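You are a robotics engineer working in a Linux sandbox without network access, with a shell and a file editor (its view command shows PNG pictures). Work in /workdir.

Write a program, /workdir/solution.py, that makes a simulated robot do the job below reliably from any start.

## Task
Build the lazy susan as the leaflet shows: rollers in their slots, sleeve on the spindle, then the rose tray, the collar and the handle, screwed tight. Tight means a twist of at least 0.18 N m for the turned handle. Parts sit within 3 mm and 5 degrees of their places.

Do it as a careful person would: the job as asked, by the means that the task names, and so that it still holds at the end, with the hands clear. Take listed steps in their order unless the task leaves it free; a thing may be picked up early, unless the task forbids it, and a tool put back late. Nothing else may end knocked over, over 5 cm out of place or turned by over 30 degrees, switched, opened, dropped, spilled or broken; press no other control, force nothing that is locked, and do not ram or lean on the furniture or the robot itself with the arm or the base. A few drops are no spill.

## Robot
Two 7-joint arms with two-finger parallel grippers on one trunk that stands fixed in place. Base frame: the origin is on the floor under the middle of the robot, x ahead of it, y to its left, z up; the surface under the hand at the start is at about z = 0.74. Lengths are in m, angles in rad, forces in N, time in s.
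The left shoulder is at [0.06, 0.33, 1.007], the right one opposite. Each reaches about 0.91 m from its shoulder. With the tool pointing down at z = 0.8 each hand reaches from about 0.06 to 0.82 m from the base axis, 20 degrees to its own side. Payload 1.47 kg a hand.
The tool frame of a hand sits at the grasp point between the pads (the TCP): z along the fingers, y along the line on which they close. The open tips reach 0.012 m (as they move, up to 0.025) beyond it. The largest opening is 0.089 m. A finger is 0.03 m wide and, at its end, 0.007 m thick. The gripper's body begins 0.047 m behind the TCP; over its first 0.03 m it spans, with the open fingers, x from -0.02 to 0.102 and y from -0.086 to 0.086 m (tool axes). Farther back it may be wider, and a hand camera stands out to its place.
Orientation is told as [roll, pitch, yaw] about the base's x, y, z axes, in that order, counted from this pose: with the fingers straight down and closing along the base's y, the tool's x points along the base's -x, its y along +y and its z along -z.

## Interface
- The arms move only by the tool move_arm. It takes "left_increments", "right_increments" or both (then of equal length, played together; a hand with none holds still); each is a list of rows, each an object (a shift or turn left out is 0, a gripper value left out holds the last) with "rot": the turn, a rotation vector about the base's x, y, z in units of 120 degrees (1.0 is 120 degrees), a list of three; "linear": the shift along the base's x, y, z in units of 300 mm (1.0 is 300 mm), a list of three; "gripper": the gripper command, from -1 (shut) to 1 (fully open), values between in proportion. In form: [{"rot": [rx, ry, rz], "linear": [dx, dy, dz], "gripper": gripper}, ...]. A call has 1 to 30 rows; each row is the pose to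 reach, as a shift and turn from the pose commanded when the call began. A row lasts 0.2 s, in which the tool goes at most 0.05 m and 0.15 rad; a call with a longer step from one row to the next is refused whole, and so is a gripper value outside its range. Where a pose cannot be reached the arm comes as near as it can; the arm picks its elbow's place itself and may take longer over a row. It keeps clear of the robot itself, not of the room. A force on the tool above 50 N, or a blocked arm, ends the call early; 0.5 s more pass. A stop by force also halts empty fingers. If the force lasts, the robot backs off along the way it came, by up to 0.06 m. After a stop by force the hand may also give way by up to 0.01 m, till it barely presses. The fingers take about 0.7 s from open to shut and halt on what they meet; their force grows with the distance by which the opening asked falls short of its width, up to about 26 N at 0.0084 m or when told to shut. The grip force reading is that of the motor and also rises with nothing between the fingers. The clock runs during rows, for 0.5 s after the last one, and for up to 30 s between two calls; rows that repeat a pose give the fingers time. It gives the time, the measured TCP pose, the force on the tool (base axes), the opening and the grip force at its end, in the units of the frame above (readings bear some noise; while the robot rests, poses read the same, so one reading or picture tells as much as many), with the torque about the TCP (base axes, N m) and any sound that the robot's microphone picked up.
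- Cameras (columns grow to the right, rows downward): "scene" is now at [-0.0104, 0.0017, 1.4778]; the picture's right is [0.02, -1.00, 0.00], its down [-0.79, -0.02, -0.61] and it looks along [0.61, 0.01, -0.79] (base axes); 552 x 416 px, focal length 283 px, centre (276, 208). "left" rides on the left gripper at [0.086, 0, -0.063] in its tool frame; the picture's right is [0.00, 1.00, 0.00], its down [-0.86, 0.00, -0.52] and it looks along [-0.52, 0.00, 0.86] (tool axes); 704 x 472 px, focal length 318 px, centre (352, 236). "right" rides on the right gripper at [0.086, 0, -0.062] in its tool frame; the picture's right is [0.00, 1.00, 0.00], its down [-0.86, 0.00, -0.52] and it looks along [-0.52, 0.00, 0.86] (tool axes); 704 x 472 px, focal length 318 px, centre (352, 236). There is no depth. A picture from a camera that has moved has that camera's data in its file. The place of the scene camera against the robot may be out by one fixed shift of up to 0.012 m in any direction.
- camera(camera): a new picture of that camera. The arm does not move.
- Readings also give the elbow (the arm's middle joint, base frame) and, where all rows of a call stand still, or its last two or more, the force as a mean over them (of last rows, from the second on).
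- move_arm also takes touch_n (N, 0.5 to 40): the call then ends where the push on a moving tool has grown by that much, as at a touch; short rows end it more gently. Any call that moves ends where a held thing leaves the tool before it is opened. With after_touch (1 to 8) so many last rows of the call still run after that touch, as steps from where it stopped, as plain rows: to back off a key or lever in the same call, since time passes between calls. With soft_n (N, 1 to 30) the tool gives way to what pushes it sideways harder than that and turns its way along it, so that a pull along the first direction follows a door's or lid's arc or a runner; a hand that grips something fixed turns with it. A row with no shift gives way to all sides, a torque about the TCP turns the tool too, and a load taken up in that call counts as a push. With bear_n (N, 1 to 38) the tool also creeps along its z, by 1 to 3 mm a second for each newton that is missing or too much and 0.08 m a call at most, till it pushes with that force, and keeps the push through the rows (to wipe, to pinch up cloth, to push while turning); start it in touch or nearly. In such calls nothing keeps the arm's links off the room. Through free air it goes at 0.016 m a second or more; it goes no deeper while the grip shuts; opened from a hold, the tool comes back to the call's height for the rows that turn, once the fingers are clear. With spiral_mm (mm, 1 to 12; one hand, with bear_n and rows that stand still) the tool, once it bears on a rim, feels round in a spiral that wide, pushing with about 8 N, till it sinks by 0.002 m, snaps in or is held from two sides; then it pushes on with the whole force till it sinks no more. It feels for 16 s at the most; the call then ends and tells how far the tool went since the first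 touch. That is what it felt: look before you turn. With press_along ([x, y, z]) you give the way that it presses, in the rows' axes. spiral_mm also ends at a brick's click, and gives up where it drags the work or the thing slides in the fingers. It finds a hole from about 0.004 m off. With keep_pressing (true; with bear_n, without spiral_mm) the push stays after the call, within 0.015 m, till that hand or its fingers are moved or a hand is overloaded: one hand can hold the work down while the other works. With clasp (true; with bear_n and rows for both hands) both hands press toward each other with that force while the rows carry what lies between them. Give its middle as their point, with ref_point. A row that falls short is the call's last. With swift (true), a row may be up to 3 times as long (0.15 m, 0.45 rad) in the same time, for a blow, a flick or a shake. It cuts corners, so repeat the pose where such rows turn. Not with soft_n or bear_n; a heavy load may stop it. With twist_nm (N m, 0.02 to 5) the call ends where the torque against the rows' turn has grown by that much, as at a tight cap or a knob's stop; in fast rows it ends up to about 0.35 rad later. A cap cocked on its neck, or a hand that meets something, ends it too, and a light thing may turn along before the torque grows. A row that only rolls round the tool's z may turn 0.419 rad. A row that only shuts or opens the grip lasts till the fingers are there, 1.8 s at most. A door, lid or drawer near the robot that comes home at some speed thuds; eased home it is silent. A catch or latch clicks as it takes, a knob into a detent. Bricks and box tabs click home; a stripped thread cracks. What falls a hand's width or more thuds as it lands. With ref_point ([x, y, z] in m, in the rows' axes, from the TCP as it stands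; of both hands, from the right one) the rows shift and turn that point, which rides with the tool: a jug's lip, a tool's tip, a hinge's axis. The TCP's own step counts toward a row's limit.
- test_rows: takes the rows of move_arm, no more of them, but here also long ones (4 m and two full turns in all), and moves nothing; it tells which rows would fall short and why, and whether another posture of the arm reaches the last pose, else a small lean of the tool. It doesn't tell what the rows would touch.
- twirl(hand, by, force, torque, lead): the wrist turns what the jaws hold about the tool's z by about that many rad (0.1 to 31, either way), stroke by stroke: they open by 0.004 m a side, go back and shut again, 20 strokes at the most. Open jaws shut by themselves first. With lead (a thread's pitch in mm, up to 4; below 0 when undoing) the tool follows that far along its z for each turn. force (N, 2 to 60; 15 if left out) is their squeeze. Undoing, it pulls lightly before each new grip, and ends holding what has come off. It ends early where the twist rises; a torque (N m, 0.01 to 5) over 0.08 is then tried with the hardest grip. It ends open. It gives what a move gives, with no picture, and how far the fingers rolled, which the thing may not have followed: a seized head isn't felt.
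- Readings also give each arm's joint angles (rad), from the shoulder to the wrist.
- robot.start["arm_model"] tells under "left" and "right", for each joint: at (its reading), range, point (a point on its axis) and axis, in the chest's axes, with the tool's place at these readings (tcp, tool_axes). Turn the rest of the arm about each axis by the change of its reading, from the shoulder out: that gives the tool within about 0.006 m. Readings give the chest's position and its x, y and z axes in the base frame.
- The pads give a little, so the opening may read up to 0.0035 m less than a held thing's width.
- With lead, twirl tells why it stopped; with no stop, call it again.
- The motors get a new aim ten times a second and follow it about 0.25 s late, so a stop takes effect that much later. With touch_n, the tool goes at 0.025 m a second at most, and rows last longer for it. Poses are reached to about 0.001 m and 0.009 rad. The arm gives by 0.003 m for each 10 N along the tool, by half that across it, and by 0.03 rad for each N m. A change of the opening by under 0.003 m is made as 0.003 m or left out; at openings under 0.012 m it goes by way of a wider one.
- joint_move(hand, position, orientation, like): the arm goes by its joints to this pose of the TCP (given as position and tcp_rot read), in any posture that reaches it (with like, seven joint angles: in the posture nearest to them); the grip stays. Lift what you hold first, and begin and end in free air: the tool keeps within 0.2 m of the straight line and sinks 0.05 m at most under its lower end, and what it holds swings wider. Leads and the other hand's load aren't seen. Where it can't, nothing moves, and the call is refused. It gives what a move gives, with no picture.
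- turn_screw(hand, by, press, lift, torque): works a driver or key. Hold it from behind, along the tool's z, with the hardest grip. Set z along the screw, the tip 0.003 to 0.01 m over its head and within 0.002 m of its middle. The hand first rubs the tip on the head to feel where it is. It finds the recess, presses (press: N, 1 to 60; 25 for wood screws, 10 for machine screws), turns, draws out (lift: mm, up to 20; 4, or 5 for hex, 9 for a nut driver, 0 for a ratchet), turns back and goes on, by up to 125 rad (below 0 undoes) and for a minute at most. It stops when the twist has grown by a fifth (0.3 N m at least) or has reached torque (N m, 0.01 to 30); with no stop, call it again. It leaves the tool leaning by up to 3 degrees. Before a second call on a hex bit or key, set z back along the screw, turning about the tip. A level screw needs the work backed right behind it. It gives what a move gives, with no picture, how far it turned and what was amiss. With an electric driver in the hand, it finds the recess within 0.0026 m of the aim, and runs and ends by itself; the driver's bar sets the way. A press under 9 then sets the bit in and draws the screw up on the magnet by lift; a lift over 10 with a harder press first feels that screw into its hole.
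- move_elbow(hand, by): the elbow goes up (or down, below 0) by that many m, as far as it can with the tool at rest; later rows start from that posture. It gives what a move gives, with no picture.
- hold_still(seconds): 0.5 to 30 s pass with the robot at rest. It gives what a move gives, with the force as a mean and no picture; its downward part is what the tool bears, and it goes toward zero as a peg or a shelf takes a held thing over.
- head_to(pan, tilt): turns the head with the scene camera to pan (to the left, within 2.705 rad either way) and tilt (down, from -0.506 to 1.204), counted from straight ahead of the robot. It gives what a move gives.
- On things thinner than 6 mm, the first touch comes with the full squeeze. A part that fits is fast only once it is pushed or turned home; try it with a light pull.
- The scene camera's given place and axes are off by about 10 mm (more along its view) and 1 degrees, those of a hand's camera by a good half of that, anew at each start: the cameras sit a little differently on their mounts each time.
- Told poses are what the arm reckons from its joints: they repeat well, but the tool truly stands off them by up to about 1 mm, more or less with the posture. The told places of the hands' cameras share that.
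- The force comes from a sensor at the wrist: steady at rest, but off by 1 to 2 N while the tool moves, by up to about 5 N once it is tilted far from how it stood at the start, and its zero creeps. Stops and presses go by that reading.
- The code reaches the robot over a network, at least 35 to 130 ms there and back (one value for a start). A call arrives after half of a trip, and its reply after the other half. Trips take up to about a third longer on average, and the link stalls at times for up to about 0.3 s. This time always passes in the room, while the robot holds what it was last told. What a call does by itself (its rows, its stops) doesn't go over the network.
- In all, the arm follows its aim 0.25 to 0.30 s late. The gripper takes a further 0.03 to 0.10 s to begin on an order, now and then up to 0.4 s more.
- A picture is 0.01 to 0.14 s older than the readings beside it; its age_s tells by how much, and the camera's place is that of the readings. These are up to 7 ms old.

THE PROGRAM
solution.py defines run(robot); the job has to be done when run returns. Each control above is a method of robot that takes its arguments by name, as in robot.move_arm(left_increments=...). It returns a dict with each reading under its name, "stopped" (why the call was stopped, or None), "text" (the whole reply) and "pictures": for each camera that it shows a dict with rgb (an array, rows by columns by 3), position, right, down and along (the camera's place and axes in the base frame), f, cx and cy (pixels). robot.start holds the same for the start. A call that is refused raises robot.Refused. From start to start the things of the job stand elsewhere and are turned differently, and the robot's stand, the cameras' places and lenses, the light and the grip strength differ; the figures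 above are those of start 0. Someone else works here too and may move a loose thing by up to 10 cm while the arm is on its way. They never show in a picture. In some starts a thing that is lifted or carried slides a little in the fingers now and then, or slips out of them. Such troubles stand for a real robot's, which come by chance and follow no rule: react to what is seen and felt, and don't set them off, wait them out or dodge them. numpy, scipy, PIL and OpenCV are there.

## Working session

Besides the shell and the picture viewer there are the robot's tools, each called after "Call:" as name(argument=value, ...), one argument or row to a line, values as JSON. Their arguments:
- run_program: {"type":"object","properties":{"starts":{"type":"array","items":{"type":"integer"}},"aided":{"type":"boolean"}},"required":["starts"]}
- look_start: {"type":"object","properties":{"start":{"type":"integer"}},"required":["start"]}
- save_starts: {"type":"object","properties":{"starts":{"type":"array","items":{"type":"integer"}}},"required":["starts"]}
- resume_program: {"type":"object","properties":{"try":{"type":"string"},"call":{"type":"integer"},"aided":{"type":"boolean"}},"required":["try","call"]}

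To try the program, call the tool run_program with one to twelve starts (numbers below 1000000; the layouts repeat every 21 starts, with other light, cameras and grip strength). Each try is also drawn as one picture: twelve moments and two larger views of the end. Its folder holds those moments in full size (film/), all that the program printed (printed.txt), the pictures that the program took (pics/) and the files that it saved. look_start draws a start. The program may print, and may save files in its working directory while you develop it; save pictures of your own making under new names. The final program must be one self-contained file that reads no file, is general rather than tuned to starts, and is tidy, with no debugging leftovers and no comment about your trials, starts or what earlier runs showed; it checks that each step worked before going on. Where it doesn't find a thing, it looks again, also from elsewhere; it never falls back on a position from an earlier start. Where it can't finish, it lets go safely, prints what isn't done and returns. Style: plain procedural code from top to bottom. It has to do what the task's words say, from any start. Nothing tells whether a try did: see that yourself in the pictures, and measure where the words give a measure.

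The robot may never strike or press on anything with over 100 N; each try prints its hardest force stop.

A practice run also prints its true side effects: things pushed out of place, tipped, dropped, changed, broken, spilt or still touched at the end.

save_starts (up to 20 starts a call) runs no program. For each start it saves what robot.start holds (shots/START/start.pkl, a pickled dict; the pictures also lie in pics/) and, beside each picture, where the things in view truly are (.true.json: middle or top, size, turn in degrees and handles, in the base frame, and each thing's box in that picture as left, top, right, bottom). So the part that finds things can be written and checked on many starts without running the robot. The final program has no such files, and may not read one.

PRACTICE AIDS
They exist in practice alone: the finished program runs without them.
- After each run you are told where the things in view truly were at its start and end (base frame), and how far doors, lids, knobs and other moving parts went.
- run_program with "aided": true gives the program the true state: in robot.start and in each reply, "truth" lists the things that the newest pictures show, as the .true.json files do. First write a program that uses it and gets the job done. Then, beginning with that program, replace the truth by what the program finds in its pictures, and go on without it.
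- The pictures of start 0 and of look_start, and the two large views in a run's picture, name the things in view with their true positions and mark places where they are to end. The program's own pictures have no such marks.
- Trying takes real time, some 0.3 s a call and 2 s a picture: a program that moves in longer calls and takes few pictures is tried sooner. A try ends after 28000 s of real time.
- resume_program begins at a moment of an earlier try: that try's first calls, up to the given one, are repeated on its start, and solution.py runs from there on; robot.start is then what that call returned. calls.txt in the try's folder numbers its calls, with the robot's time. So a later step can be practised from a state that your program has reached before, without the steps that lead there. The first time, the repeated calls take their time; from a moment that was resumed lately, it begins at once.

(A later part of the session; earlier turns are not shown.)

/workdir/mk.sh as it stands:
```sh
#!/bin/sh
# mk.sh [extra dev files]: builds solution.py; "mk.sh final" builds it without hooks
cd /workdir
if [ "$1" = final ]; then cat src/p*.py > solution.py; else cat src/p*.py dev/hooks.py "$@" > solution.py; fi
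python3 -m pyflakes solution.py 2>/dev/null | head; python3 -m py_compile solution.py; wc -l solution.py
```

```bash
cd /workdir && cat src/p3_find.py src/p4_plan.py
```

```text
# ---------------------------------------------------------------- the map of heights

def map_cells(points):
    return np.clip(np.round((points[..., :2] - MAP_ORIGIN) / MAP_CELL).astype(int), 0, np.array(MAP_SHAPE) - 1)


def map_places():
    return MAP_ORIGIN + MAP_CELL * np.indices(MAP_SHAPE).transpose(1, 2, 0)


def height_at(heights, points):
    cells = map_cells(points)
    return heights[cells[..., 0], cells[..., 1]]


def over_table(points):
    ahead, aside = np.moveaxis(on_plate(state['plates']['board'], points), -1, 0)
    return (ahead > TABLE_FRONT) & (ahead < LEAFLET_FOOT + 0.02) & (abs(aside) < TABLE_SIDE)


def spindle():
    return make_part('spindle', state['plates']['base']['middle'] + UP * SPINDLE_HEIGHT / 2)


def seats_of(name):
    base = state['plates']['base']
    return slots_of(base) if name == 'roller' else [make_part(name, base['middle'] + UP * SEAT_HEIGHTS[name])]


def is_seated(part):
    return any(alike(part, seat, 0.0025, 0.035 if part['name'] == 'tray' else 0.08) for seat in seats_of(part['name']))


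def height_map(parts):
    """The top of everything on the table, with these parts on it."""
    places = map_places()
    heights, on_board = ground(places), on_plate(state['plates']['board'], places)
    heights[np.linalg.norm(on_board - PEG_PLACE, axis=2) < 0.007] = TOPS['board'] + 0.016
    heights = np.maximum(heights, TOPS['table'] + np.minimum(3 * (on_board[..., 0] - LEAFLET_FOOT), 0.28))
    for part in [spindle(), *parts] if 'base' in state['plates'] else parts:
        points = surface_points(part, 0.0014)
        np.maximum.at(heights, tuple(map_cells(points).T), points[:, 2])
    return heights.astype(np.float32)


def widened(heights, margin):
    size = 2 * round(margin / MAP_CELL) + 1
    return cv2.dilate(heights, np.ones((size, size)))


# ---------------------------------------------------------------- finding things in pictures

def tints(shot):
    """Lightness, redness and yellowness of every pixel, as logarithms."""
    red, green, blue = cv2.split(np.log(cv2.GaussianBlur(shot['rgb'], (0, 0), 0.8) + 2))
    return np.dstack([green, red - green, green - blue])


def colour_mask(shot, name):
    """The pixels that have the named thing's colour, judged against the grey of the table."""
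    light, red, yellow = cv2.split(tints(shot) - state['grey'][shot['camera']])
    brass = (yellow - red > 0.3) & (red > -0.06) | (shot['rgb'][..., :2].min(2) > 235) & (yellow > 0.2)
    return {
        'board': (red > 0.13) & (yellow > 0.12) & (yellow - red < 0.2),
        'base': (red < 0.02) & (yellow - red > 0.18) & (yellow < 0.6),
        'rack': (light > 0.08) & (red > 0.06) & (yellow > 0.17) & ~brass,
        'tray': (light > 0.15) & (abs(red) < 0.13) & (yellow < 0.17) & (yellow - red < 0.15),
        'roller': (light < -0.35) & (abs(red) < 0.13) & (yellow < 0.2) & (yellow - red < 0.17),
        'handle': (red - 0.25 * light > 0.43) & (light < -0.3) & (yellow > 0.1) & (yellow - red < 0.15),
        'sleeve': brass,
        'collar': brass,
    }[name].astype(np.float32)


def find_patch(shot, name, height):
    """Where the named flat thing best covers its colour at that height, and the share of it that is seen there."""
    places = map_places()
    pixels = project(shot, np.dstack([places, np.full(MAP_SHAPE, height)]))
    seen = sample(colour_mask(shot, name), pixels) * in_picture(shot, pixels)
    reach = int((max(HALF_SIZES[name]) + 0.02) / MAP_CELL)
    outside = beyond_edge((np.indices((2 * reach + 1,) * 2).transpose(1, 2, 0) - reach) * MAP_CELL, HALF_SIZES[name])
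    kernel = (outside < 0) - 2.0 * ((outside > 0) & (outside < 0.02))
    scores = cv2.filter2D(seen, -1, kernel / (outside < 0).sum(), borderType=cv2.BORDER_CONSTANT)
    if name != 'board':
        scores *= over_table(places)
    return places[np.unravel_index(np.argmax(scores), MAP_SHAPE)], scores.max()


def slot_angle(base, shots, cover):
    """The direction of one of the base's three slots, by their darkness."""
    angles = np.arange(180) * math.pi / 90
    ring = base['middle'] + SLOT_RADIUS * np.array([heading(angle) for angle in angles])
    shade = np.zeros(len(angles))
    for shot in shots:
        pixels = project(shot, ring)
        seen = in_picture(shot, pixels) & ~hidden(shot, ring, cover)
        if seen.any():
            light = sample(shot['rgb'][..., 1], pixels[seen])
            shade[seen] += np.median(light) - light
    return angles[np.argmax(gaussian_filter1d(shade.reshape(3, -1).sum(0), 4, mode='wrap'))]


def find_plate(name, shots, cover=()):
    """The base or the rack as hand camera shots show it, or None."""
    place, share = max((find_patch(shot, name, TOPS[name] - 0.005) for shot in shots), key=lambda patch: patch[1])
    plate = make_plate(name, place)
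    if name == 'base':
        plate['angle'] = slot_angle(plate, shots, cover)
    plate = fit_plate(plate, shots, cover, (16, 10, 6, 4, 2, 2))
    return plate if share > 0.2 and plate['quality'] > 0.6 else None


def overlap(shot, mask, part):
    """How well the part's silhouette covers a patch of the mask, from 0 to 1."""
    rings = section_rings(part, 16)
    rings[..., 2] = np.maximum(rings[..., 2], ground(part['middle'][None]))
    rings = np.round(project(shot, rings)).astype(np.int32)
    low, high = np.maximum(rings.min((0, 1)) - 12, 0), np.maximum(rings.max((0, 1)) + 12, 0)
    window = mask[low[1]:high[1], low[0]:high[0]]
    if not window.size:
        return 0.0
    drawn = np.zeros(window.shape, np.float32)
    for pair in zip(rings, rings[1:]):
        cv2.fillConvexPoly(drawn, cv2.convexHull(np.vstack(pair) - low), 1)
    return (drawn * window).sum() / max(np.maximum(drawn, window * cv2.dilate(drawn, np.ones((13, 13)))).sum(), 1)


def resting_poses(name, shot, pixel, heights):
    """The poses at rest in which a part would be seen at that pixel."""
    poses = []
    for (tilt, height), level in itertools.product(RESTS[name], np.arange(TOPS['table'], 0.825, 0.01)):
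        top = float(height_at(heights, back_project(shot, pixel, level + height)))
        if abs(top - level) <= 0.005:
            lean, turns = math.radians(tilt), np.arange(0, (1 if tilt == 90 else 2) * math.pi, 0.26) if tilt else [0]
            poses += [make_part(name, back_project(shot, pixel, top + height), heading(turn) * math.sin(lean) + UP * math.cos(lean))
                      for turn in turns]
    return poses


def slot_is_filled(slot, shots, cover):
    """Whether a roller lies right in a slot: it is dark where that would hide the top, and nowhere else round it."""
    offsets = np.indices((61, 61)).reshape(2, -1).T - 30
    points = slot['middle'] + SLOT_DEPTH * UP + offsets / 1000 @ axis_frame(slot['axis'])[:, [2, 1]].T
    top = np.minimum(beyond_edge(offsets, (7.7, 16)), beyond_edge(offsets, (16, 3))) > 1
    top &= ground(points) > slot['middle'][2]
    covered, stray = [], 0
    for shot in shots:
        pixels = project(shot, points)
        seen = top & in_picture(shot, pixels) & ~hidden(shot, points, cover)
        dark = sample(colour_mask(shot, 'roller'), pixels)
        behind = cv2.blur(hidden(shot, points, [slot]).reshape(61, 61).astype(np.float32), (3, 3)).ravel()
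        covered += list(dark[seen & (behind > 0.99)])
        stray = max(stray, dark[seen & (behind < 0.01)].sum())
    return len(covered) > 10 and np.mean(covered) > 0.35 and stray < 50


def part_guesses(name, shots, masks, heights):
    """Poses that would explain the patches of the part's colour, the likeliest first."""
    def rated(poses):
        poses = [dict(pose, overlap=np.mean([overlap(*pair, pose) for pair in zip(shots, masks)])) for pose in poses]
        return sorted((pose for pose in poses if pose['overlap'] > 0.2), key=lambda pose: -pose['overlap'])

    guesses = []
    for shot, mask in zip(shots, masks):
        _, _, sizes, centres = cv2.connectedComponentsWithStats(mask.astype(np.uint8))
        for size, centre in zip(sizes[1:, cv2.CC_STAT_AREA], centres[1:]):
            place = back_project(shot, centre, TOPS['board'] + 0.01)
            if over_table(place) and 0.0001 < size * ((place - shot['eye']) @ shot['axes'][:, 2] / shot['f']) ** 2 < 0.004:
                guesses += rated(resting_poses(name, shot, centre, heights))[:2]
    if name != 'roller':
        seat = seats_of(name)[0]['middle']
        guesses += rated(make_part(name, seat + UP * rise) for rise in np.arange(0, ENTRIES[name] + 0.002, 0.004))[:1]
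    return rated(guesses)


def settled(part, shots, heights, cover):
    """The part put exactly upright on its ground, if it was measured nearly so."""
    middle = np.append(part['middle'][:2], height_at(heights, section_rings(part)).max() + half_length(part['name']))
    upright = dict(part, middle=middle, axis=UP)
    if alike(part, upright, 0.0025, 0.028 if part['name'] == 'tray' else 0.12):
        return fit_part(upright, shots, cover, doubt=LEVEL, reaches=(3, 2))
    return part


def find_parts(name, shots, others):
    """The parts of a name that hand camera shots show, the surest first, given the parts of other names."""
    heights, cover, found = height_map(others), [spindle(), *others], []
    masks = [cv2.morphologyEx(colour_mask(shot, name), cv2.MORPH_OPEN, np.ones((3, 3))) for shot in shots]
    if name == 'roller':
        slots = slots_of(state['plates']['base']) + slots_of(state['plates']['rack'])
        found = [slot for slot in slots if slot_is_filled(slot, shots, cover)]
    if name == 'tray':
        middles = [[*find_patch(shots[-1], name, height)[0], height] for height in (0.765, 0.8, 0.84)]
        fits = [fit_part(make_part(name, middle), shots, doubt=(0.05, 0.05, 0.02, 0.3, 0.3, 0.3),
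                         reaches=(24, 16, 10, 6, 4, 3, 2)) for middle in middles]
    else:
        for (shot, mask), part in itertools.product(zip(shots, masks), found + others):
            if part['name'] == name or {name, part['name']} == {'sleeve', 'collar'} and not is_seated(part):
                cv2.fillConvexPoly(mask, cv2.convexHull(project(shot, section_rings(part)).reshape(-1, 2).astype(np.int32)), 0)
        guesses = part_guesses(name, shots, masks, heights)[:6 * (COUNTS[name] - len(found))]
        fits = [fit_part(guess, shots, cover, reaches=(8, 6, 4, 3, 2)) for guess in guesses]
    fits = [dict(fit, overlap=np.mean([overlap(*pair, fit) for pair in zip(shots, masks)])) for fit in fits]
    for fit in sorted(fits, key=lambda fit: -fit['quality'] - fit['overlap']):
        points = surface_points(fit, 0.002)
        supported = (points[:, 2] - height_at(heights, points)).min() < 0.004
        new = all(misfit(fit, other)[0] > 0.02 for other in found)
        if fit['quality'] > 0.45 and fit['overlap'] > 0.25 and supported and new:
            found.append(settled(fit, shots, heights, cover))
    return found[:COUNTS[name]]


# ---------------------------------------------------------------- planning

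def holds_of(name):
    """The ways to hold a part, the best first: how it then lies in the tool's axes and how wide it is there."""
    width, height, depths, most_lean = GRIPS[name]
    holds = []
    for depth, aside, lean in itertools.product(depths, (0, -0.01, 0.01), np.radians(range(-most_lean, most_lean + 1, 15))):
        axis = np.array([math.sin(lean), 0, -math.cos(lean)])
        cost = (1.5 if name == 'collar' else 0.6) * abs(lean) + 30 * abs(aside) + 0.5 * (1 - depth / depths[0]) + 2 * (name == 'roller')
        holds.append(dict(make_part(name, [aside, 0, tip_reach(width) - depth] - height * axis, axis), width=width, cost=cost))
    if name == 'roller':
        # By the wheel's faces, with the tips short of the axle.
        holds += [dict(make_part(name, [aside, 0, tip_reach(0.014) + short], [0, 1, 0]), width=0.014,
                       cost=100 * (short - 0.005) + 30 * abs(aside)) for short in (0.005, 0.007) for aside in (0, -0.008, 0.008)]
    return sorted(holds, key=lambda hold: hold['cost'])


def clearance_maps(parts):
    heights = height_map(parts)
    return widened(heights, 0.002), widened(heights, 0.008)


def pose_costs(hand, places, tools, openings, maps, rise):
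    """How poor each pose of the tool is: leaning, close to things, far to go, or awkward there and that much higher."""
    tilts = np.arccos(np.clip(-tools[:, 2, 2], -1, 1))
    costs = np.where(tilts < 1.2, tilts ** 2, np.inf)
    open_to = np.isfinite(costs)
    points = places[open_to, None] + np.vstack([gripper_points(opening) for opening in openings]) @ tools[open_to].transpose(0, 2, 1)
    near, wide = (np.maximum(0, 0.001 + (height_at(heights, points) - points[..., 2]).max(1)) for heights in maps)
    free = (near < 0.004) & (points[..., 1].max(1) < state['plates']['board']['middle'][1] + TABLE_SIDE - 0.025)
    costs[open_to] += np.where(free, 400 * near + np.minimum(100 * wide, 0.5), np.inf)
    open_to = np.isfinite(costs)
    if open_to.any():
        (low, low_cost), (high, high_cost) = (postures(hand, places[open_to] + UP * up, tools[open_to]) for up in (0, rise))
        way = abs(high - reading(hand, 'joint angles')).max(1)
        costs[open_to] += np.where(abs(high - low).max(1) < 0.8, np.maximum(low_cost, high_cost) + 0.05 * way, np.inf)
    return costs


def best_pose(hand, hold, goals, maps, chance=0.0):
    """The cost, the tool's pose and the goal that are best for having a held part at one of the goals.

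    Chance stirs the costs, so that a second attempt goes another way.
    """
    spins = Rotation.from_rotvec(np.arange(72)[:, None] * UP * math.pi / 36).as_matrix() @ axis_frame(hold['axis']).T
    signs = (1, -1) if hold['name'] in REVERSIBLE else (1,)
    tools = np.vstack([axis_frame(sign * goal['axis']) @ spins for goal in goals for sign in signs])
    goals = [goal for goal in goals for _ in range(len(signs) * len(spins))]
    places = np.array([goal['middle'] for goal in goals]) - tools @ hold['middle']
    costs = pose_costs(hand, places, tools, (hold['width'], hold['width'] + FINGER_ROOM), maps, goals[0].get('hover', HOVER))
    costs += [goal.get('cost', 0) for goal in goals] + 2 * tools[:, 2, 1] ** 2
    costs += chance * (state['dice'].random() + np.cos(state['dice'].uniform(0, 2 * math.pi) + np.arange(len(costs)) * math.pi / 36) + 1)
    best = np.argmin(costs)
    return costs[best], (places[best], tools[best]), goals[best]


def slot_goals(others):
    """A roller in or a little over each free slot: the knuckles and the pads' corners may keep it from going right in."""
    slots = [slot for slot in seats_of('roller') if all(misfit(slot, other)[0] > 0.02 for other in others)]
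    return [dict(slot, middle=slot['middle'] + UP * drop, axis=turn_by(lean * np.cross(slot['axis'], UP)) @ slot['axis'],
                 kind='slot', drop=drop, cost=40 * drop + 4 * abs(lean))
            for slot in slots for drop, lean in [(0.001, 0), (0.003, 0), (0.005, 0), (0.008, 0), (0.012, 0),
                                                 (0.005, 0.07), (0.005, -0.07), (0.008, 0.14), (0.008, -0.14)]]


def seat_goals(hold, others):
    """Where a held part belongs. The handle can go there only from a hold that lets the wrist turn it."""
    name = hold['name']
    if name == 'roller':
        return slot_goals(others)
    in_line = np.linalg.norm(hold['middle'][:2]) < 0.003 and hold['axis'][2] < -0.995
    return [dict(seats_of(name)[0], kind='spindle', hover=ENTRIES[name] + 0.02)] if name != 'handle' or in_line else []


def table_goals(name, others):
    """A part set down on a free place before the board, to be taken anew from there: upright, or else lying."""
    heights = widened(height_map(others), math.hypot(radius_of(name), half_length(name)) + 0.01)
    places = [state['plates']['board']['middle'] + [ahead, aside, 0] for ahead in (-0.22, -0.285) for aside in (-0.1, -0.2, 0, 0.1)]
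    places = [place for place in places if height_at(heights, place) < TOPS['table'] + 0.001
              and apart(place, state['plates']['base']['middle']) > 0.18 + radius_of(name)]
    return [dict(make_part(name, [*place[:2], TOPS['table'] + height + drop], Rotation.from_euler('y', -tilt, True).apply(UP)),
                 kind='table', drop=drop, cost=4 + 3 * bool(tilt) + 150 * drop)
            for place in places[:2] for tilt, height in RESTS[name] if tilt == 0 or tilt > 80 for drop in (0, 0.005)]


def plan_move(part, others, to_seat, chance):
    """The hand, the hold and the tool's pose for taking a part, so that it can go to its seat or else to the table."""
    maps, best = clearance_maps(others), (np.inf, None)
    aside = table_goals(part['name'], others)
    for seating in (True, False) if to_seat else (False,):
        for hold, hand in itertools.product(holds_of(part['name']), HANDS):
            goals = seat_goals(hold, others) if seating else aside
            if goals and hold['cost'] + min(goal.get('cost', 0) for goal in goals) < best[0] - 0.1:
                cost, pose, _ = best_pose(hand, hold, [dict(part, cost=hold['cost'])], maps, chance)
                cost += best_pose(hand, hold, goals, maps)[0] if cost < best[0] else 0
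                best = min(best, (cost, (hand, hold, pose)), key=lambda choice: choice[0])
    return best[1]


def destination(hand, hold, to_seat):
    """The tool's pose and the goal for a part that is in the hand: its seat if that can be done, else the table."""
    parts = state['parts']
    maps = clearance_maps(parts)
    for goals in (seat_goals(hold, parts) if to_seat else [], table_goals(hold['name'], parts)):
        cost, pose, goal = best_pose(hand, hold, goals, maps) if goals else (np.inf, None, None)
        if np.isfinite(cost):
            return pose, goal
    return None, None


def plan_views(place, attempt):
    """A hand and two poses from which its camera sees a place slantwise, from sides a quarter turn apart."""
    slant, bearings, rolls = 0.66, np.arange(24) * math.pi / 12, np.radians([0, 30, -30, 60, -60, 90, -90])
    sight = np.array([-math.sin(slant), 0, math.cos(slant)])
    tools = np.array([tool_axes(bearing) @ turn_by(sight * roll) for bearing in bearings for roll in rolls])
    places = np.append(place[:2], max(place[2], TOPS['base'])) - tools @ (CAMERA_PLACE + 0.24 * sight)
    maps = [widened(height_map(state['parts']), 0.02) + 0.01] * 2
    costs = np.array([pose_costs(hand, places, tools, [FULL_OPENING], maps, 0.02) for hand in HANDS]).reshape(2, 24, -1)
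    singles = np.minimum(costs.min(2), 50) + 0.6 * bool(attempt) * np.cos(bearings + 2.4 * attempt)
    singles += [[0.1 * (apart(tool_pose(hand)[0], PARKS[hand]) < 0.02)] for hand in HANDS]
    side, first = np.unravel_index(np.argmin(singles + np.roll(singles, -6, 1)), singles.shape)
    picks = [k * len(rolls) + np.argmin(costs[side, k]) for k in (first, (first + 6) % 24) if np.isfinite(costs[side, k]).any()]
    picks.sort(key=lambda k: costs[side].ravel()[k])
    return HANDS[side], [(places[k], tools[k]) for k in picks]
```

```bash
cd /workdir && cat src/p5_job.py dev/hooks.py
```

```text
# ---------------------------------------------------------------- looking round

def known(name):
    return [part for part in state['parts'] if part['name'] == name]


def all_but(part):
    return [other for other in state['parts'] if other is not part]


def move_base(base):
    """Takes a new measure of the base on; the parts that sit on it go with it."""
    old = state['plates'].get('base', base)
    turn = (base['angle'] - old['angle'] + math.pi / 3) % (2 * math.pi / 3) - math.pi / 3
    state['plates']['base'] = dict(base, angle=old['angle'] + turn)
    for part in state['parts']:
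        if apart(part['middle'], old['middle']) < 0.08 and part['middle'][2] > TOPS['base'] - 0.01:
            part.update(out_of_tool(into_tool(part, plate_pose(old)), plate_pose(state['plates']['base'])))


def on_spindle(part, slack):
    """Whether a part stands upright at a height where only the spindle can carry it, and within slack of it."""
    rise = part['middle'] - seats_of(part['name'])[0]['middle']
    return np.linalg.norm(rise[:2]) < slack and -0.004 < rise[2] < ENTRIES[part['name']] + 0.002 and part['axis'][2] > 0.99


def measure_base(shots, held=()):
    """Measures the base anew: by its rim and slots, or by the spindle once the tray covers those."""
    base, cover = state['plates']['base'], [*state['parts'], *held]
    if not any(on_spindle(tray, 0.02) for tray in known('tray')):
        fit = fit_plate(base, shots, [spindle(), *cover], (8, 5, 3, 2, 2))
        fit = fit if fit['quality'] > 0.8 else find_plate('base', shots, cover)
        if fit:
            move_base(fit)
    elif not held:
        for tray in find_parts('tray', shots, []):
            if on_spindle(tray, 0.15):
                guess = make_part('spindle', np.append(tray['middle'][:2], spindle()['middle'][2]))
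                fit = fit_part(guess, shots, cover, doubt=(0.002, 0.002, *LEVEL[2:]), reaches=(5, 3, 2))
                move_base(dict(base, middle=np.append((fit if fit['quality'] > 0.5 else guess)['middle'][:2], base['middle'][2])))


def shots_of_place(place, attempt=0):
    hand, poses = plan_views(place, attempt)
    shots = []
    for pose in poses:
        if travel(hand, pose):
            set_opening(hand, FULL_OPENING)
            shots.append(take_picture(hand))
    return shots


def observe(place, names, attempt=0):
    """Looks at a place from two sides and brings what is known of the named parts, and of the base, up to date."""
    shots = shots_of_place(place, attempt)
    if shots and apart(place, state['plates']['base']['middle']) < 0.1:
        measure_base(shots)
    for name in names if shots else ():
        others = [part for part in state['parts'] if part['name'] != name]
        found = [dict(part, off_centre=apart(part['middle'], place)) for part in find_parts(name, shots, others)]
        kept = [part for part in known(name)
                if apart(part['middle'], place) > 0.08 and all(misfit(part, other)[0] > 0.02 for other in found)]
        state['parts'] = others + (found + kept)[:COUNTS[name]]


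def search(names, near, attempt):
    """Looks over the table, from the given place outward, until all parts of these names are known."""
    board = state['plates']['board']['middle']
    places = [board + [ahead, aside, 0.015] for ahead in (-0.27, -0.08, 0.07) for aside in (-0.27, 0, 0.25)]
    for place in [near, *sorted(places, key=lambda place: apart(place, near))]:
        missing = [name for name in names if len(known(name)) < COUNTS[name]]
        if missing:
            observe(place, missing, attempt)


def find_board():
    """Finds the board roughly with the scene camera, turning the head if need be. Tells if it did."""
    for pan, tilt in [(None, None), (0.0, 0.85), (0.4, 0.85), (-0.4, 0.85), (0.0, 0.6)]:
        if pan is not None:
            command('head_to', pan=pan, tilt=tilt)
        shot = take_picture('scene')
        state['grey']['scene'] = np.median(tints(shot), axis=(0, 1))
        board, board_share = find_patch(shot, 'board', TOPS['board'])
        state['plates']['board'] = make_plate('board', board)
        base, base_share = find_patch(shot, 'base', TOPS['base'])
        if min(board_share, base_share) > 0.25:
            # The tray hides the board's left end, so its middle is judged by the base that stands there.
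            state['plates']['board'] = make_plate('board', [board[0], base[1]])
            return True
    return False


def calibrate(hand):
    """Learns how a hand's camera sits and what grey looks like in it, from its fingers over the bare table."""
    board, best = state['plates']['board']['middle'], 0.0
    for aside in (0.0, -0.08, 0.08):
        place = board + [-0.2, aside - (0.15 if hand == 'right' else 0.0), 0.135]
        travel(hand, (place, tool_axes(0.0, 0.3)))
        shots = []
        for opening in (0.035, 0.06, FULL_OPENING):
            set_opening(hand, opening)
            shots.append(take_picture(hand))
        mount, quality = fit_mount(shots)
        if quality > best:
            best, state['mounts'][hand] = quality, mount
            table = np.array([[place[0] + ahead, place[1] + left, TOPS['table']]
                              for ahead in np.linspace(-0.1, 0.02, 10) for left in np.linspace(-0.15, 0.15, 20)])
            state['grey'][hand] = np.median(sample(tints(shots[-1]), project(shots[-1], table[~hidden(shots[-1], table)])), 0)
        if best > 0.65:
            return


def find_plates():
    """Finds the rack, and by it the board exactly, and the base. Tells if it did."""
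    plates, tries = state['plates'], [(0, -0.1), (-0.04, 0.02), (-0.04, -0.2), (-0.15, 0), (0, 0.15)]
    for attempt, (ahead, aside) in enumerate(tries):
        shots = shots_of_place(plates['board']['middle'] + [ahead, aside, 0.02], attempt)
        for name in ('rack', 'base'):
            plate = name not in plates and shots and find_plate(name, shots)
            if plate:
                plates[name] = plate
        if 'rack' in plates:
            angle = plates['rack']['angle']
            plates['board'] = make_plate('board', plates['rack']['middle'] - turn_by(UP * angle) @ RACK_PLACE, angle)
            if 'base' in plates:
                return True
    return False


# ---------------------------------------------------------------- handling

def way_out(pose, distance):
    """The pose that much higher, going along the fingers' faces."""
    closing = pose[1][:, 1]
    return pose[0] + distance * unit(UP - closing[2] * closing), pose[1]


def holding(hand, hold):
    return abs(reading(hand, 'opening') - hold['width']) < 0.005


def let_go(hand, hold, rise=HOVER):
    set_opening(hand, hold['width'] + FINGER_ROOM)
    pose = aimed_pose(hand)
    follow(hand, [way_out(pose, 0.025), raised(pose, rise)], stride=0.02)


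def lower(hand, pose, stride):
    """Feels its way down to a pose and tells by how much it stayed above it."""
    follow(hand, [pose], stride=stride, touch_n=4)
    return tool_pose(hand)[0][2] - pose[0][2]


def last_look(hand, part):
    """The part as the hand sees it from just above, or None if it isn't there any more."""
    shot = take_picture(hand)
    if any(alike(part, slot, 0.002, 0.05) for slot in slots_of(state['plates']['rack'])):
        return part if overlap(shot, colour_mask(shot, 'roller'), part) > 0.3 else None
    seen = fit_part(part, [shot], all_but(part), doubt=(0.003, 0.003, 0.0001, 0.005, 0.005, 0.005), reaches=(8, 5, 3, 2))
    return seen if seen['quality'] > 0.35 and alike(part, seen, 0.004, 0.1) else None


def reach_round(part, hand, hold, pose, trusted):
    """Brings the open fingers round a part. Gives the tool's pose, or None after backing off."""
    rise = 0.03 if on_spindle(part, 0.004) and part['name'] == 'handle' else HOVER
    if not travel(hand, raised(pose, rise)):
        return None
    set_opening(hand, hold['width'] + FINGER_ROOM)
    blocked = follow(hand, [way_out(pose, min(rise, 0.05))], stride=0.02, touch_n=6)
    seen = None if blocked else last_look(hand, part) or (part if trusted else None)
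    if seen:
        pose = carry_over(pose, part, seen)
        follow(hand, [way_out(pose, 0.025)], stride=0.01, touch_n=4)
        if lower(hand, pose, 0.003) < 0.002:
            return pose
    let_go(hand, hold, rise)
    return None


def pick_up(part, hand, hold, pose, trusted):
    """Takes a part and lifts it. Tells if it is in the hand."""
    pose = reach_round(part, hand, hold, pose, trusted)
    if not pose:
        return False
    set_opening(hand, 0.0)
    if not holding(hand, hold):
        let_go(hand, hold)
        return False
    state['parts'] = all_but(part)
    follow(hand, [way_out(pose, 0.025), raised(pose, HOVER)], stride=0.015)
    return holding(hand, hold)


def measure_hold(shot, hold):
    """How a part lies in the hand now: between the pads it can have slid down and swung."""
    tool, part = shot['pose'][1], out_of_tool(hold, shot['pose'])
    contact = part['middle'] + GRIPS[part['name']][1] * part['axis']
    by_faces = abs(hold['axis'][1]) > 0.9
    guesses = []
    for slide, turn in itertools.product((0, 0.004, 0.008), (0,) if by_faces else (0, 0.15, -0.15, 0.3, -0.3)):
        swung = turn_by(turn * tool[:, 1])
        guesses.append(dict(part, middle=contact + swung @ (part['middle'] - contact) - slide * UP, axis=swung @ part['axis']))
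    across = np.column_stack([unit(np.cross(tool[:, 1], UP)), tool[:, 1], unit(UP - tool[2, 1] * tool[:, 1])])
    doubt = (0.0001, 0.0001, 0.003, 0.002, 0.002, 0.002) if by_faces else (0.0004, 0.0002, 0.003, 0.02, 0.003, 0.02)
    fits = [fit_part(guess, [shot], doubt=doubt, doubt_axes=across, reaches=(8, 5, 3, 2)) for guess in guesses]
    best = max(fits, key=lambda fit: fit['quality'] - 10 * misfit(fit, part)[0] - 0.5 * misfit(fit, part)[1])
    if misfit(best, part)[1] < 0.035:
        best['axis'] = part['axis']
    return into_tool(best, shot['pose']) if best['quality'] > 0.45 else hold


def work_in(hand, pose, goal):
    """Lowers a held part into its slot or onto the spindle, feeling for the hole where it meets a rim. Tells if it went in."""
    name = goal['name']
    follow(hand, [raised(pose, ENTRIES[name] - goal.get('drop', 0) + 0.004)], stride=0.01, touch_n=4)
    enough = (THREAD_START + ENTRIES[name]) / 2 if name == 'handle' else 0.002
    for spirals_left in (2, 1, 0):
        place, tool = aimed_pose(hand)
        short = lower(hand, (np.append(place[:2], pose[0][2]), tool), 0.002)
        if short < enough or not spirals_left:
            return short < enough
        command('move_arm', **{f'{hand}_increments': [{}] * 3}, bear_n=8, spiral_mm=3, press_along=[0, 0, -1])
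        state['aims'][hand] = None


def tighten(hand, tool):
    """Turns the snug handle on in small steps, bearing down a little, until the wrist feels that it is tight."""
    follow(hand, [(tool_pose(hand)[0], tool)])
    command('hold_still', seconds=0.5)
    slack = reading(hand, 'torque')[2]
    set_opening(hand, 0.0)
    for _ in range(24):
        place, tool = aimed_pose(hand)
        follow(hand, [(place - 0.0001 * UP, turn_by(-0.02 * UP) @ tool)])
        if reading(hand, 'torque')[2] - slack > TIGHT_TWIST:
            return True
    return False


def screw(hand, height):
    """Runs the handle down its thread from that height over the seat and tightens it."""
    tool, lead = tool_pose(hand)[1], 1000 * THREAD_PITCH
    for _ in range(6):
        stopped = command('twirl', hand=hand, by=16.0, force=15, torque=SNUG_TWIST, lead=lead)
        height -= THREAD_PITCH * state['reply']['fingers rolled'] / (2 * math.pi)
        if stopped and 'twist' in stopped and height > 0.003:
            # It binds too early, so the thread is given another start.
            command('twirl', hand=hand, by=-3.0, force=26, lead=-lead)
            height += THREAD_PITCH * 3.0 / (2 * math.pi)
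        elif stopped or height < -0.004:
            state['tight'] = bool(stopped) and 'twist' in stopped and tighten(hand, tool)
            return


def put_down_here(hand, hold):
    """Lowers a held part onto whatever is under it and lets go."""
    place, tool = tool_pose(hand)
    lower(hand, (np.append(place[:2], TOPS['table']), tool), 0.004)
    let_go(hand, hold)


def carry(hand, hold, to_seat):
    """Brings a held part to its seat, or else sets it on the table. Tells where to look for it, and how often it balked."""
    name, balks = hold['name'], 0
    for rounds_left in range(6, -1, -1):
        pose, goal = destination(hand, hold, to_seat and balks < 2 and rounds_left > 1)
        hover = pose and raised(pose, goal.get('hover', HOVER))
        arrived = pose and travel(hand, hover)
        if arrived and goal['kind'] == 'slot' and holding(hand, hold):
            follow(hand, [raised(pose, 0.035)], stride=0.02, touch_n=6)
        if not (arrived and holding(hand, hold)):
            break
        shot, base, planned = take_picture(hand), state['plates']['base'], hold
        hold = measure_hold(shot, hold)
        if goal['kind'] != 'table' and name != 'tray':
            measure_base([shot], [out_of_tool(hold, shot['pose'])])
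            goal = out_of_tool(into_tool(goal, plate_pose(base)), plate_pose(state['plates']['base']))
        as_planned = alike(hold, planned, 0.003, 0.06) and apart(base['middle'], state['plates']['base']['middle']) < 0.005
        if as_planned or not rounds_left:
            pose = carry_over(pose, out_of_tool(hold, pose), goal)
            if goal['kind'] == 'table':
                follow(hand, [raised(pose, 0.012)], stride=0.02, touch_n=4)
                lower(hand, raised(pose, -0.002 * (not goal['drop'])), 0.002)
            if goal['kind'] == 'table' or work_in(hand, pose, goal):
                if name == 'handle' and goal['kind'] == 'spindle':
                    screw(hand, THREAD_START)
                let_go(hand, hold, goal.get('hover', HOVER))
                state['parts'].append(make_part(name, goal['middle'] - UP * goal.get('drop', 0), goal['axis']))
                return goal['middle'], balks
            balks += 1
        follow(hand, [(np.append(tool_pose(hand)[0][:2], hover[0][2]), pose[1])], stride=0.01)
    if holding(hand, hold):
        put_down_here(hand, hold)
    return np.append(tool_pose(hand)[0][:2], TOPS['base']), balks


def screw_on(handle):
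    """Takes hold of a handle that is on the spindle already, and screws it tight."""
    hold, maps = holds_of('handle')[0], clearance_maps(all_but(handle))
    goals = [dict(handle, axis=UP, hover=0.03)]
    cost, pose, hand = min(((*best_pose(hand, hold, goals, maps)[:2], hand) for hand in HANDS), key=lambda choice: choice[0])
    if np.isfinite(cost) and reach_round(handle, hand, hold, pose, True):
        screw(hand, (handle['middle'] - seats_of('handle')[0]['middle'])[2])
        let_go(hand, hold, 0.03)


# ---------------------------------------------------------------- the job

def is_done(name):
    return sum(map(is_seated, known(name))) == COUNTS[name] and (name != 'handle' or state['tight'])


def next_part(name):
    """The part to move next for a step: the farthest loose one, or first one that the tray would come down over."""
    middle = state['plates']['base']['middle']
    in_the_way = [part for part in known('collar') + known('handle')
                  if name == 'tray' and apart(section_rings(part), middle).min() < radius_of('tray') + 0.015]
    loose = [part for part in known(name) if not is_seated(part) or name == 'handle']
    return next(iter(in_the_way + sorted(loose, key=lambda part: -part['middle'][0])), None)


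def advance(name, attempt):
    """One go at the step of that name, and a look at what came of it."""
    part, base = next_part(name), state['plates']['base']['middle']
    place, misses = part['middle'] if part else base, 0
    if part and part['name'] == 'handle' and on_spindle(part, 0.004):
        screw_on(part)
    elif part and part.get('off_centre', 1.0) < 0.13:
        misses = sum(other['name'] == part['name'] and alike(part, other, 0.004, 0.2) for other in state['taken'])
        state['taken'].append(dict(part))
        plan = plan_move(part, all_but(part), part['name'] == name, 0.3 * misses)
        if plan and pick_up(part, *plan, misses > 0):
            place, balks = carry(*plan[:2], part['name'] == name)
            if balks > 1:
                observe(base, ['roller', 'sleeve'] if name == 'tray' else [], attempt)
    name = part['name'] if part else name
    observe(np.append(base[:2], place[2]) if apart(place, base) < 0.07 else place, [name], misses)
    search([name], place, attempt + 1)


def build():
    for hand in HANDS:
        park(hand)
    if not find_board():
        return
    for hand in ('right', 'left'):
        calibrate(hand)
    if not find_plates():
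        return
    board = state['plates']['board']['middle']
    observe(board + [-0.04, 0.26, 0.0], ['tray'])
    observe(board + [0.0, -0.25, 0.0], ['roller', 'sleeve', 'collar', 'handle'])
    attempts, fruitless = dict.fromkeys(COUNTS, 0), 0
    while fruitless < 3:
        name = next((name for name in COUNTS if not is_done(name)), None)
        if name is None or attempts[name] >= 7 + 3 * COUNTS[name]:
            return
        advance(name, attempts[name])
        attempts[name] += 1
        fruitless = fruitless + 1 if len(known(name)) < COUNTS[name] else 0


def run(robot):
    state.update(robot=robot, reply=robot.start, dice=np.random.default_rng(0), solids={}, mounts={}, grey={}, aims={},
                 plates={}, parts=[], taken=[], tight=False)
    build()
    for hand in HANDS:
        park(hand)
    undone = [name for name in COUNTS if 'base' not in state['plates'] or not is_done(name)]
    if undone:
        print('Not done:', ', '.join(undone))


# ======== development hooks (not part of the solution)
import pickle, time, traceback
np.set_printoptions(precision=4, suppress=True, linewidth=250)
_log = open('log.txt', 'w'); _shots = []; _n = [0]; _truth = {}; _t0 = time.time()
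def say(*a): print(*a, file=_log, flush=True)
def tell(p):
    if p is None or p is False: return str(p)
    if 'angle' in p: return '%s %s %.1f q%.2f' % (p['name'], (p['middle'] * 1000).round(1), math.degrees(p['angle']), p.get('quality', 0))
    a = p['axis']
    return '%s %s az%.0f tilt%.1f q%.2f o%.2f' % (p['name'], (p['middle'] * 1000).round(1), math.degrees(math.atan2(a[1], a[0])), math.degrees(math.acos(np.clip(a[2], -1, 1))), p.get('quality', 0), p.get('overlap', 0))
def true_of(name):
    key = {'base': 'green base', 'rack': 'board'}.get(name, name)
    return ' TRUE ' + ';'.join('%s y%d t%d' % ([round(1000 * c) for c in t['centre']], t['yaw'], t['tilt']) for t in _truth.get('last') or [] if key in t['name']) if _truth.get('last') else ''
def wrap(name, after):
    inner = globals()[name]
    def outer(*a, **k):
        r = inner(*a, **k); after(r, *a, **k); return r
    globals()[name] = outer
def before(name, first):
    inner = globals()[name]
    def outer(*a, **k):
        first(*a, **k); return inner(*a, **k)
    globals()[name] = outer
class Spy:
    def __init__(s, robot): s.r = robot; s.start = robot.start; s.Refused = robot.Refused
    def __getattr__(s, n):
        def f(**k):
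            _n[0] += 1
            if _n[0] > 1100: raise RuntimeError('too many calls')
            try: r = getattr(s.r, n)(**k)
            except s.r.Refused as e: say('  REFUSED', _n[0], n, str(e)[:300]); raise
            if n == 'camera': _truth['last'] = r.get('truth')
            elif n != 'hold_still':
                h = k.get('hand') or ('left' if 'left_increments' in k else 'right')
                opts = {a: b for a, b in k.items() if a not in ('hand', 'position', 'orientation', 'like') and 'increments' not in a}
                extra = [l for l in r['text'].split('\n') if n == 'twirl' and not l.startswith(('left', 'right', 'time_s', 'chest', 'head'))]
                if n == 'twirl' and 'fingers rolled' not in r: say('KEYS', list(r))
                say('    .', _n[0], n[:5], h[0], 't%.0f' % r['time_s'], (np.array(r[h + '_position']) * 1000).round(1), 'F', r[h + '_force'], 'T', r[h + '_torque'], 'w', r[h + '_opening'], opts or '', ('STOP ' + r['stopped'][:130]) if r['stopped'] else '', extra or '')
            return r
        return f
def _pic(shot, cam):
    _shots.append(dict(shot, rgb=cv2.imencode('.png', shot['rgb'].astype(np.uint8))[1], truth=_truth.get('last'), call=_n[0],
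                       plates={k: dict(v) for k, v in state['plates'].items()}, parts=[dict(p) for p in state['parts']], grey=dict(state['grey'])))
    say('    . pic', len(_shots) - 1, cam, 'call', _n[0])
wrap('take_picture', _pic)
wrap('fit_mount', lambda r, *a: say('mount', (r[0] * 1000).round(1), 'q%.2f' % r[1]))
wrap('find_board', lambda r: say('board', tell(state['plates'].get('board')), true_of('rack')))
wrap('find_plate', lambda r, name, *a: say('find_plate', name, tell(r), true_of(name)))
wrap('measure_base', lambda r, *a: say('  base', tell(state['plates']['base']), true_of('base')))
wrap('find_parts', lambda r, name, *a: say('  found', name, 'pic', len(_shots) - 1, [tell(p) for p in r], true_of(name)))
wrap('plan_move', lambda r, part, *a: say('PLAN', 'call', _n[0], tell(part), '->', r and (r[0], tell(r[1]), 'cost%.2f' % r[1]['cost'], 'tilt%.0f' % math.degrees(math.acos(min(1, -r[2][1][2, 2]))))))
wrap('pick_up', lambda r, *a: say('  picked' if r else '  PICK FAILED'))
wrap('measure_hold', lambda r, shot, hold: say('  hold pic', len(_shots) - 1, tell(hold), '->', tell(r), 'world', tell(out_of_tool(r, shot['pose'])), true_of(hold['name'])))
before('work_in', lambda hand, pose, goal: say('  work_in', tell(goal), 'drop', goal.get('drop'), 'tcp', (pose[0] * 1000).round(1), 'tilt%.0f' % math.degrees(math.acos(min(1, -pose[1][2, 2])))))
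wrap('work_in', lambda r, *a: say('  in' if r else '  WORK_IN FAILED'))
before('search', lambda names, near, attempt: any(len(known(n)) < COUNTS[n] for n in names) and say('SEARCH', names, near))
wrap('tighten', lambda r, *a: say('  TIGHT' if r else '  NOT TIGHT', state['reply'][a[0] + '_torque']))
wrap('last_look', lambda r, *a: r is None and say('  LAST LOOK FAILED'))
_fit_part = fit_part
def fit_part(guess, shots, cover=(), **k):
    r = _fit_part(guess, shots, cover, **k)
    if k.get('reaches') in ((8, 5, 3, 2), (5, 3, 2)): say('  refit', tell(guess), '->', tell(r), true_of(guess['name']))
    return r
_run = run
def run(robot):
    try: _run(Spy(robot))
    except Exception: say(traceback.format_exc()); print(traceback.format_exc()[-600:])
    say('END real %.0fs sim %.0fs calls %d' % (time.time() - _t0, state['reply']['time_s'], _n[0]), [tell(p) for p in state['parts']])
    pickle.dump(_shots, open('shots.pkl', 'wb'))
```

```bash
cd /workdir && ./mk.sh && ls runs
```

```text
1431 solution.py
002_start20
003_start0
004_start0
005_start1
005_start13
005_start14
005_start16
005_start19
005_start4
005_start6
005_start8
006_start13
007_start13
008_start11
010_start13
011_start13
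012_start13
013_start13
```

Call:
run_program(
  starts=[13,0,18],
  aided=true,
)

```text
start 13: the program ran to its end; ended at 733 s after 367 calls; force stops 0; side effects: none; picture: runs/014_start13/film.png
truly, at the start (base frame, m): round green base middle [0.599, 0.104, 0.794], turned 52.0 degrees; black roller middle [0.522, -0.057, 0.765], turned 180.0 degrees; black roller middle [0.587, -0.057, 0.765], turned 180.0 degrees; black roller middle [0.652, -0.057, 0.765], turned 180.0 degrees; brass sleeve middle [0.683, -0.136, 0.772], turned -73.0 degrees; rose tray middle [0.545, 0.438, 0.765], turned -69.0 degrees; brass collar middle [0.531, -0.152, 0.75], turned 90.0 degrees; turned handle middle [0.581, -0.207, 0.777], turned 90.0 degrees; lazy susan project board middle [0.607, 0.143, 0.754], turned -90.0 degrees
truly, at the end (base frame, m): rose tray middle [0.613, 0.201, 0.801], turned -101.0 degrees; brass collar middle [0.612, 0.202, 0.826], turned 107.0 degrees; turned handle middle [0.613, 0.201, 0.861], turned 140.0 degrees

start 0: the program ran to its end; ended at 731 s after 330 calls; force stops 0; side effects: none; picture: runs/014_start0/film.png
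truly, at the start (base frame, m): round green base middle [0.626, 0.056, 0.794], turned -90.0 degrees; black roller middle [0.577, -0.144, 0.765], turned -180.0 degrees; black roller middle [0.642, -0.144, 0.765], turned -180.0 degrees; black roller middle [0.707, -0.143, 0.765], turned -180.0 degrees; brass sleeve middle [0.754, -0.124, 0.772], turned 97.0 degrees; rose tray middle [0.603, 0.323, 0.765], turned -168.0 degrees; brass collar middle [0.64, -0.243, 0.75], turned 127.0 degrees; turned handle middle [0.601, -0.312, 0.764], turned 134.0 degrees; lazy susan project board middle [0.661, 0.057, 0.754], turned -90.0 degrees
truly, at the end (base frame, m): round green base middle [0.628, 0.053, 0.794], turned -85.0 degrees; brass sleeve middle [0.629, 0.053, 0.796], turned 128.0 degrees; rose tray middle [0.629, 0.053, 0.801], turned 173.0 degrees; brass collar middle [0.629, 0.054, 0.826], turned 111.0 degrees; turned handle middle [0.628, 0.053, 0.861], turned -126.0 degrees

start 18: the program ran to its end; ended at 795 s after 398 calls; force stops 0; side effects: none; picture: runs/014_start18/film.png
truly, at the start (base frame, m): round green base middle [0.709, 0.093, 0.794], turned -95.0 degrees; black roller middle [0.615, -0.095, 0.765], turned -180.0 degrees; black roller middle [0.68, -0.095, 0.765], turned -180.0 degrees; black roller middle [0.745, -0.095, 0.765], turned -180.0 degrees; brass sleeve middle [0.795, -0.174, 0.772], turned -143.0 degrees; rose tray middle [0.641, 0.394, 0.765], turned 7.0 degrees; brass collar middle [0.666, -0.154, 0.75], turned 48.0 degrees; turned handle middle [0.642, -0.256, 0.764], turned -64.0 degrees; lazy susan project board middle [0.7, 0.105, 0.754], turned -90.0 degrees
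truly, at the end (base frame, m): rose tray middle [0.706, 0.095, 0.801], turned -21.0 degrees; brass collar middle [0.705, 0.094, 0.826], turned -46.0 degrees; turned handle middle [0.705, 0.094, 0.861], turned -3.0 degrees
```

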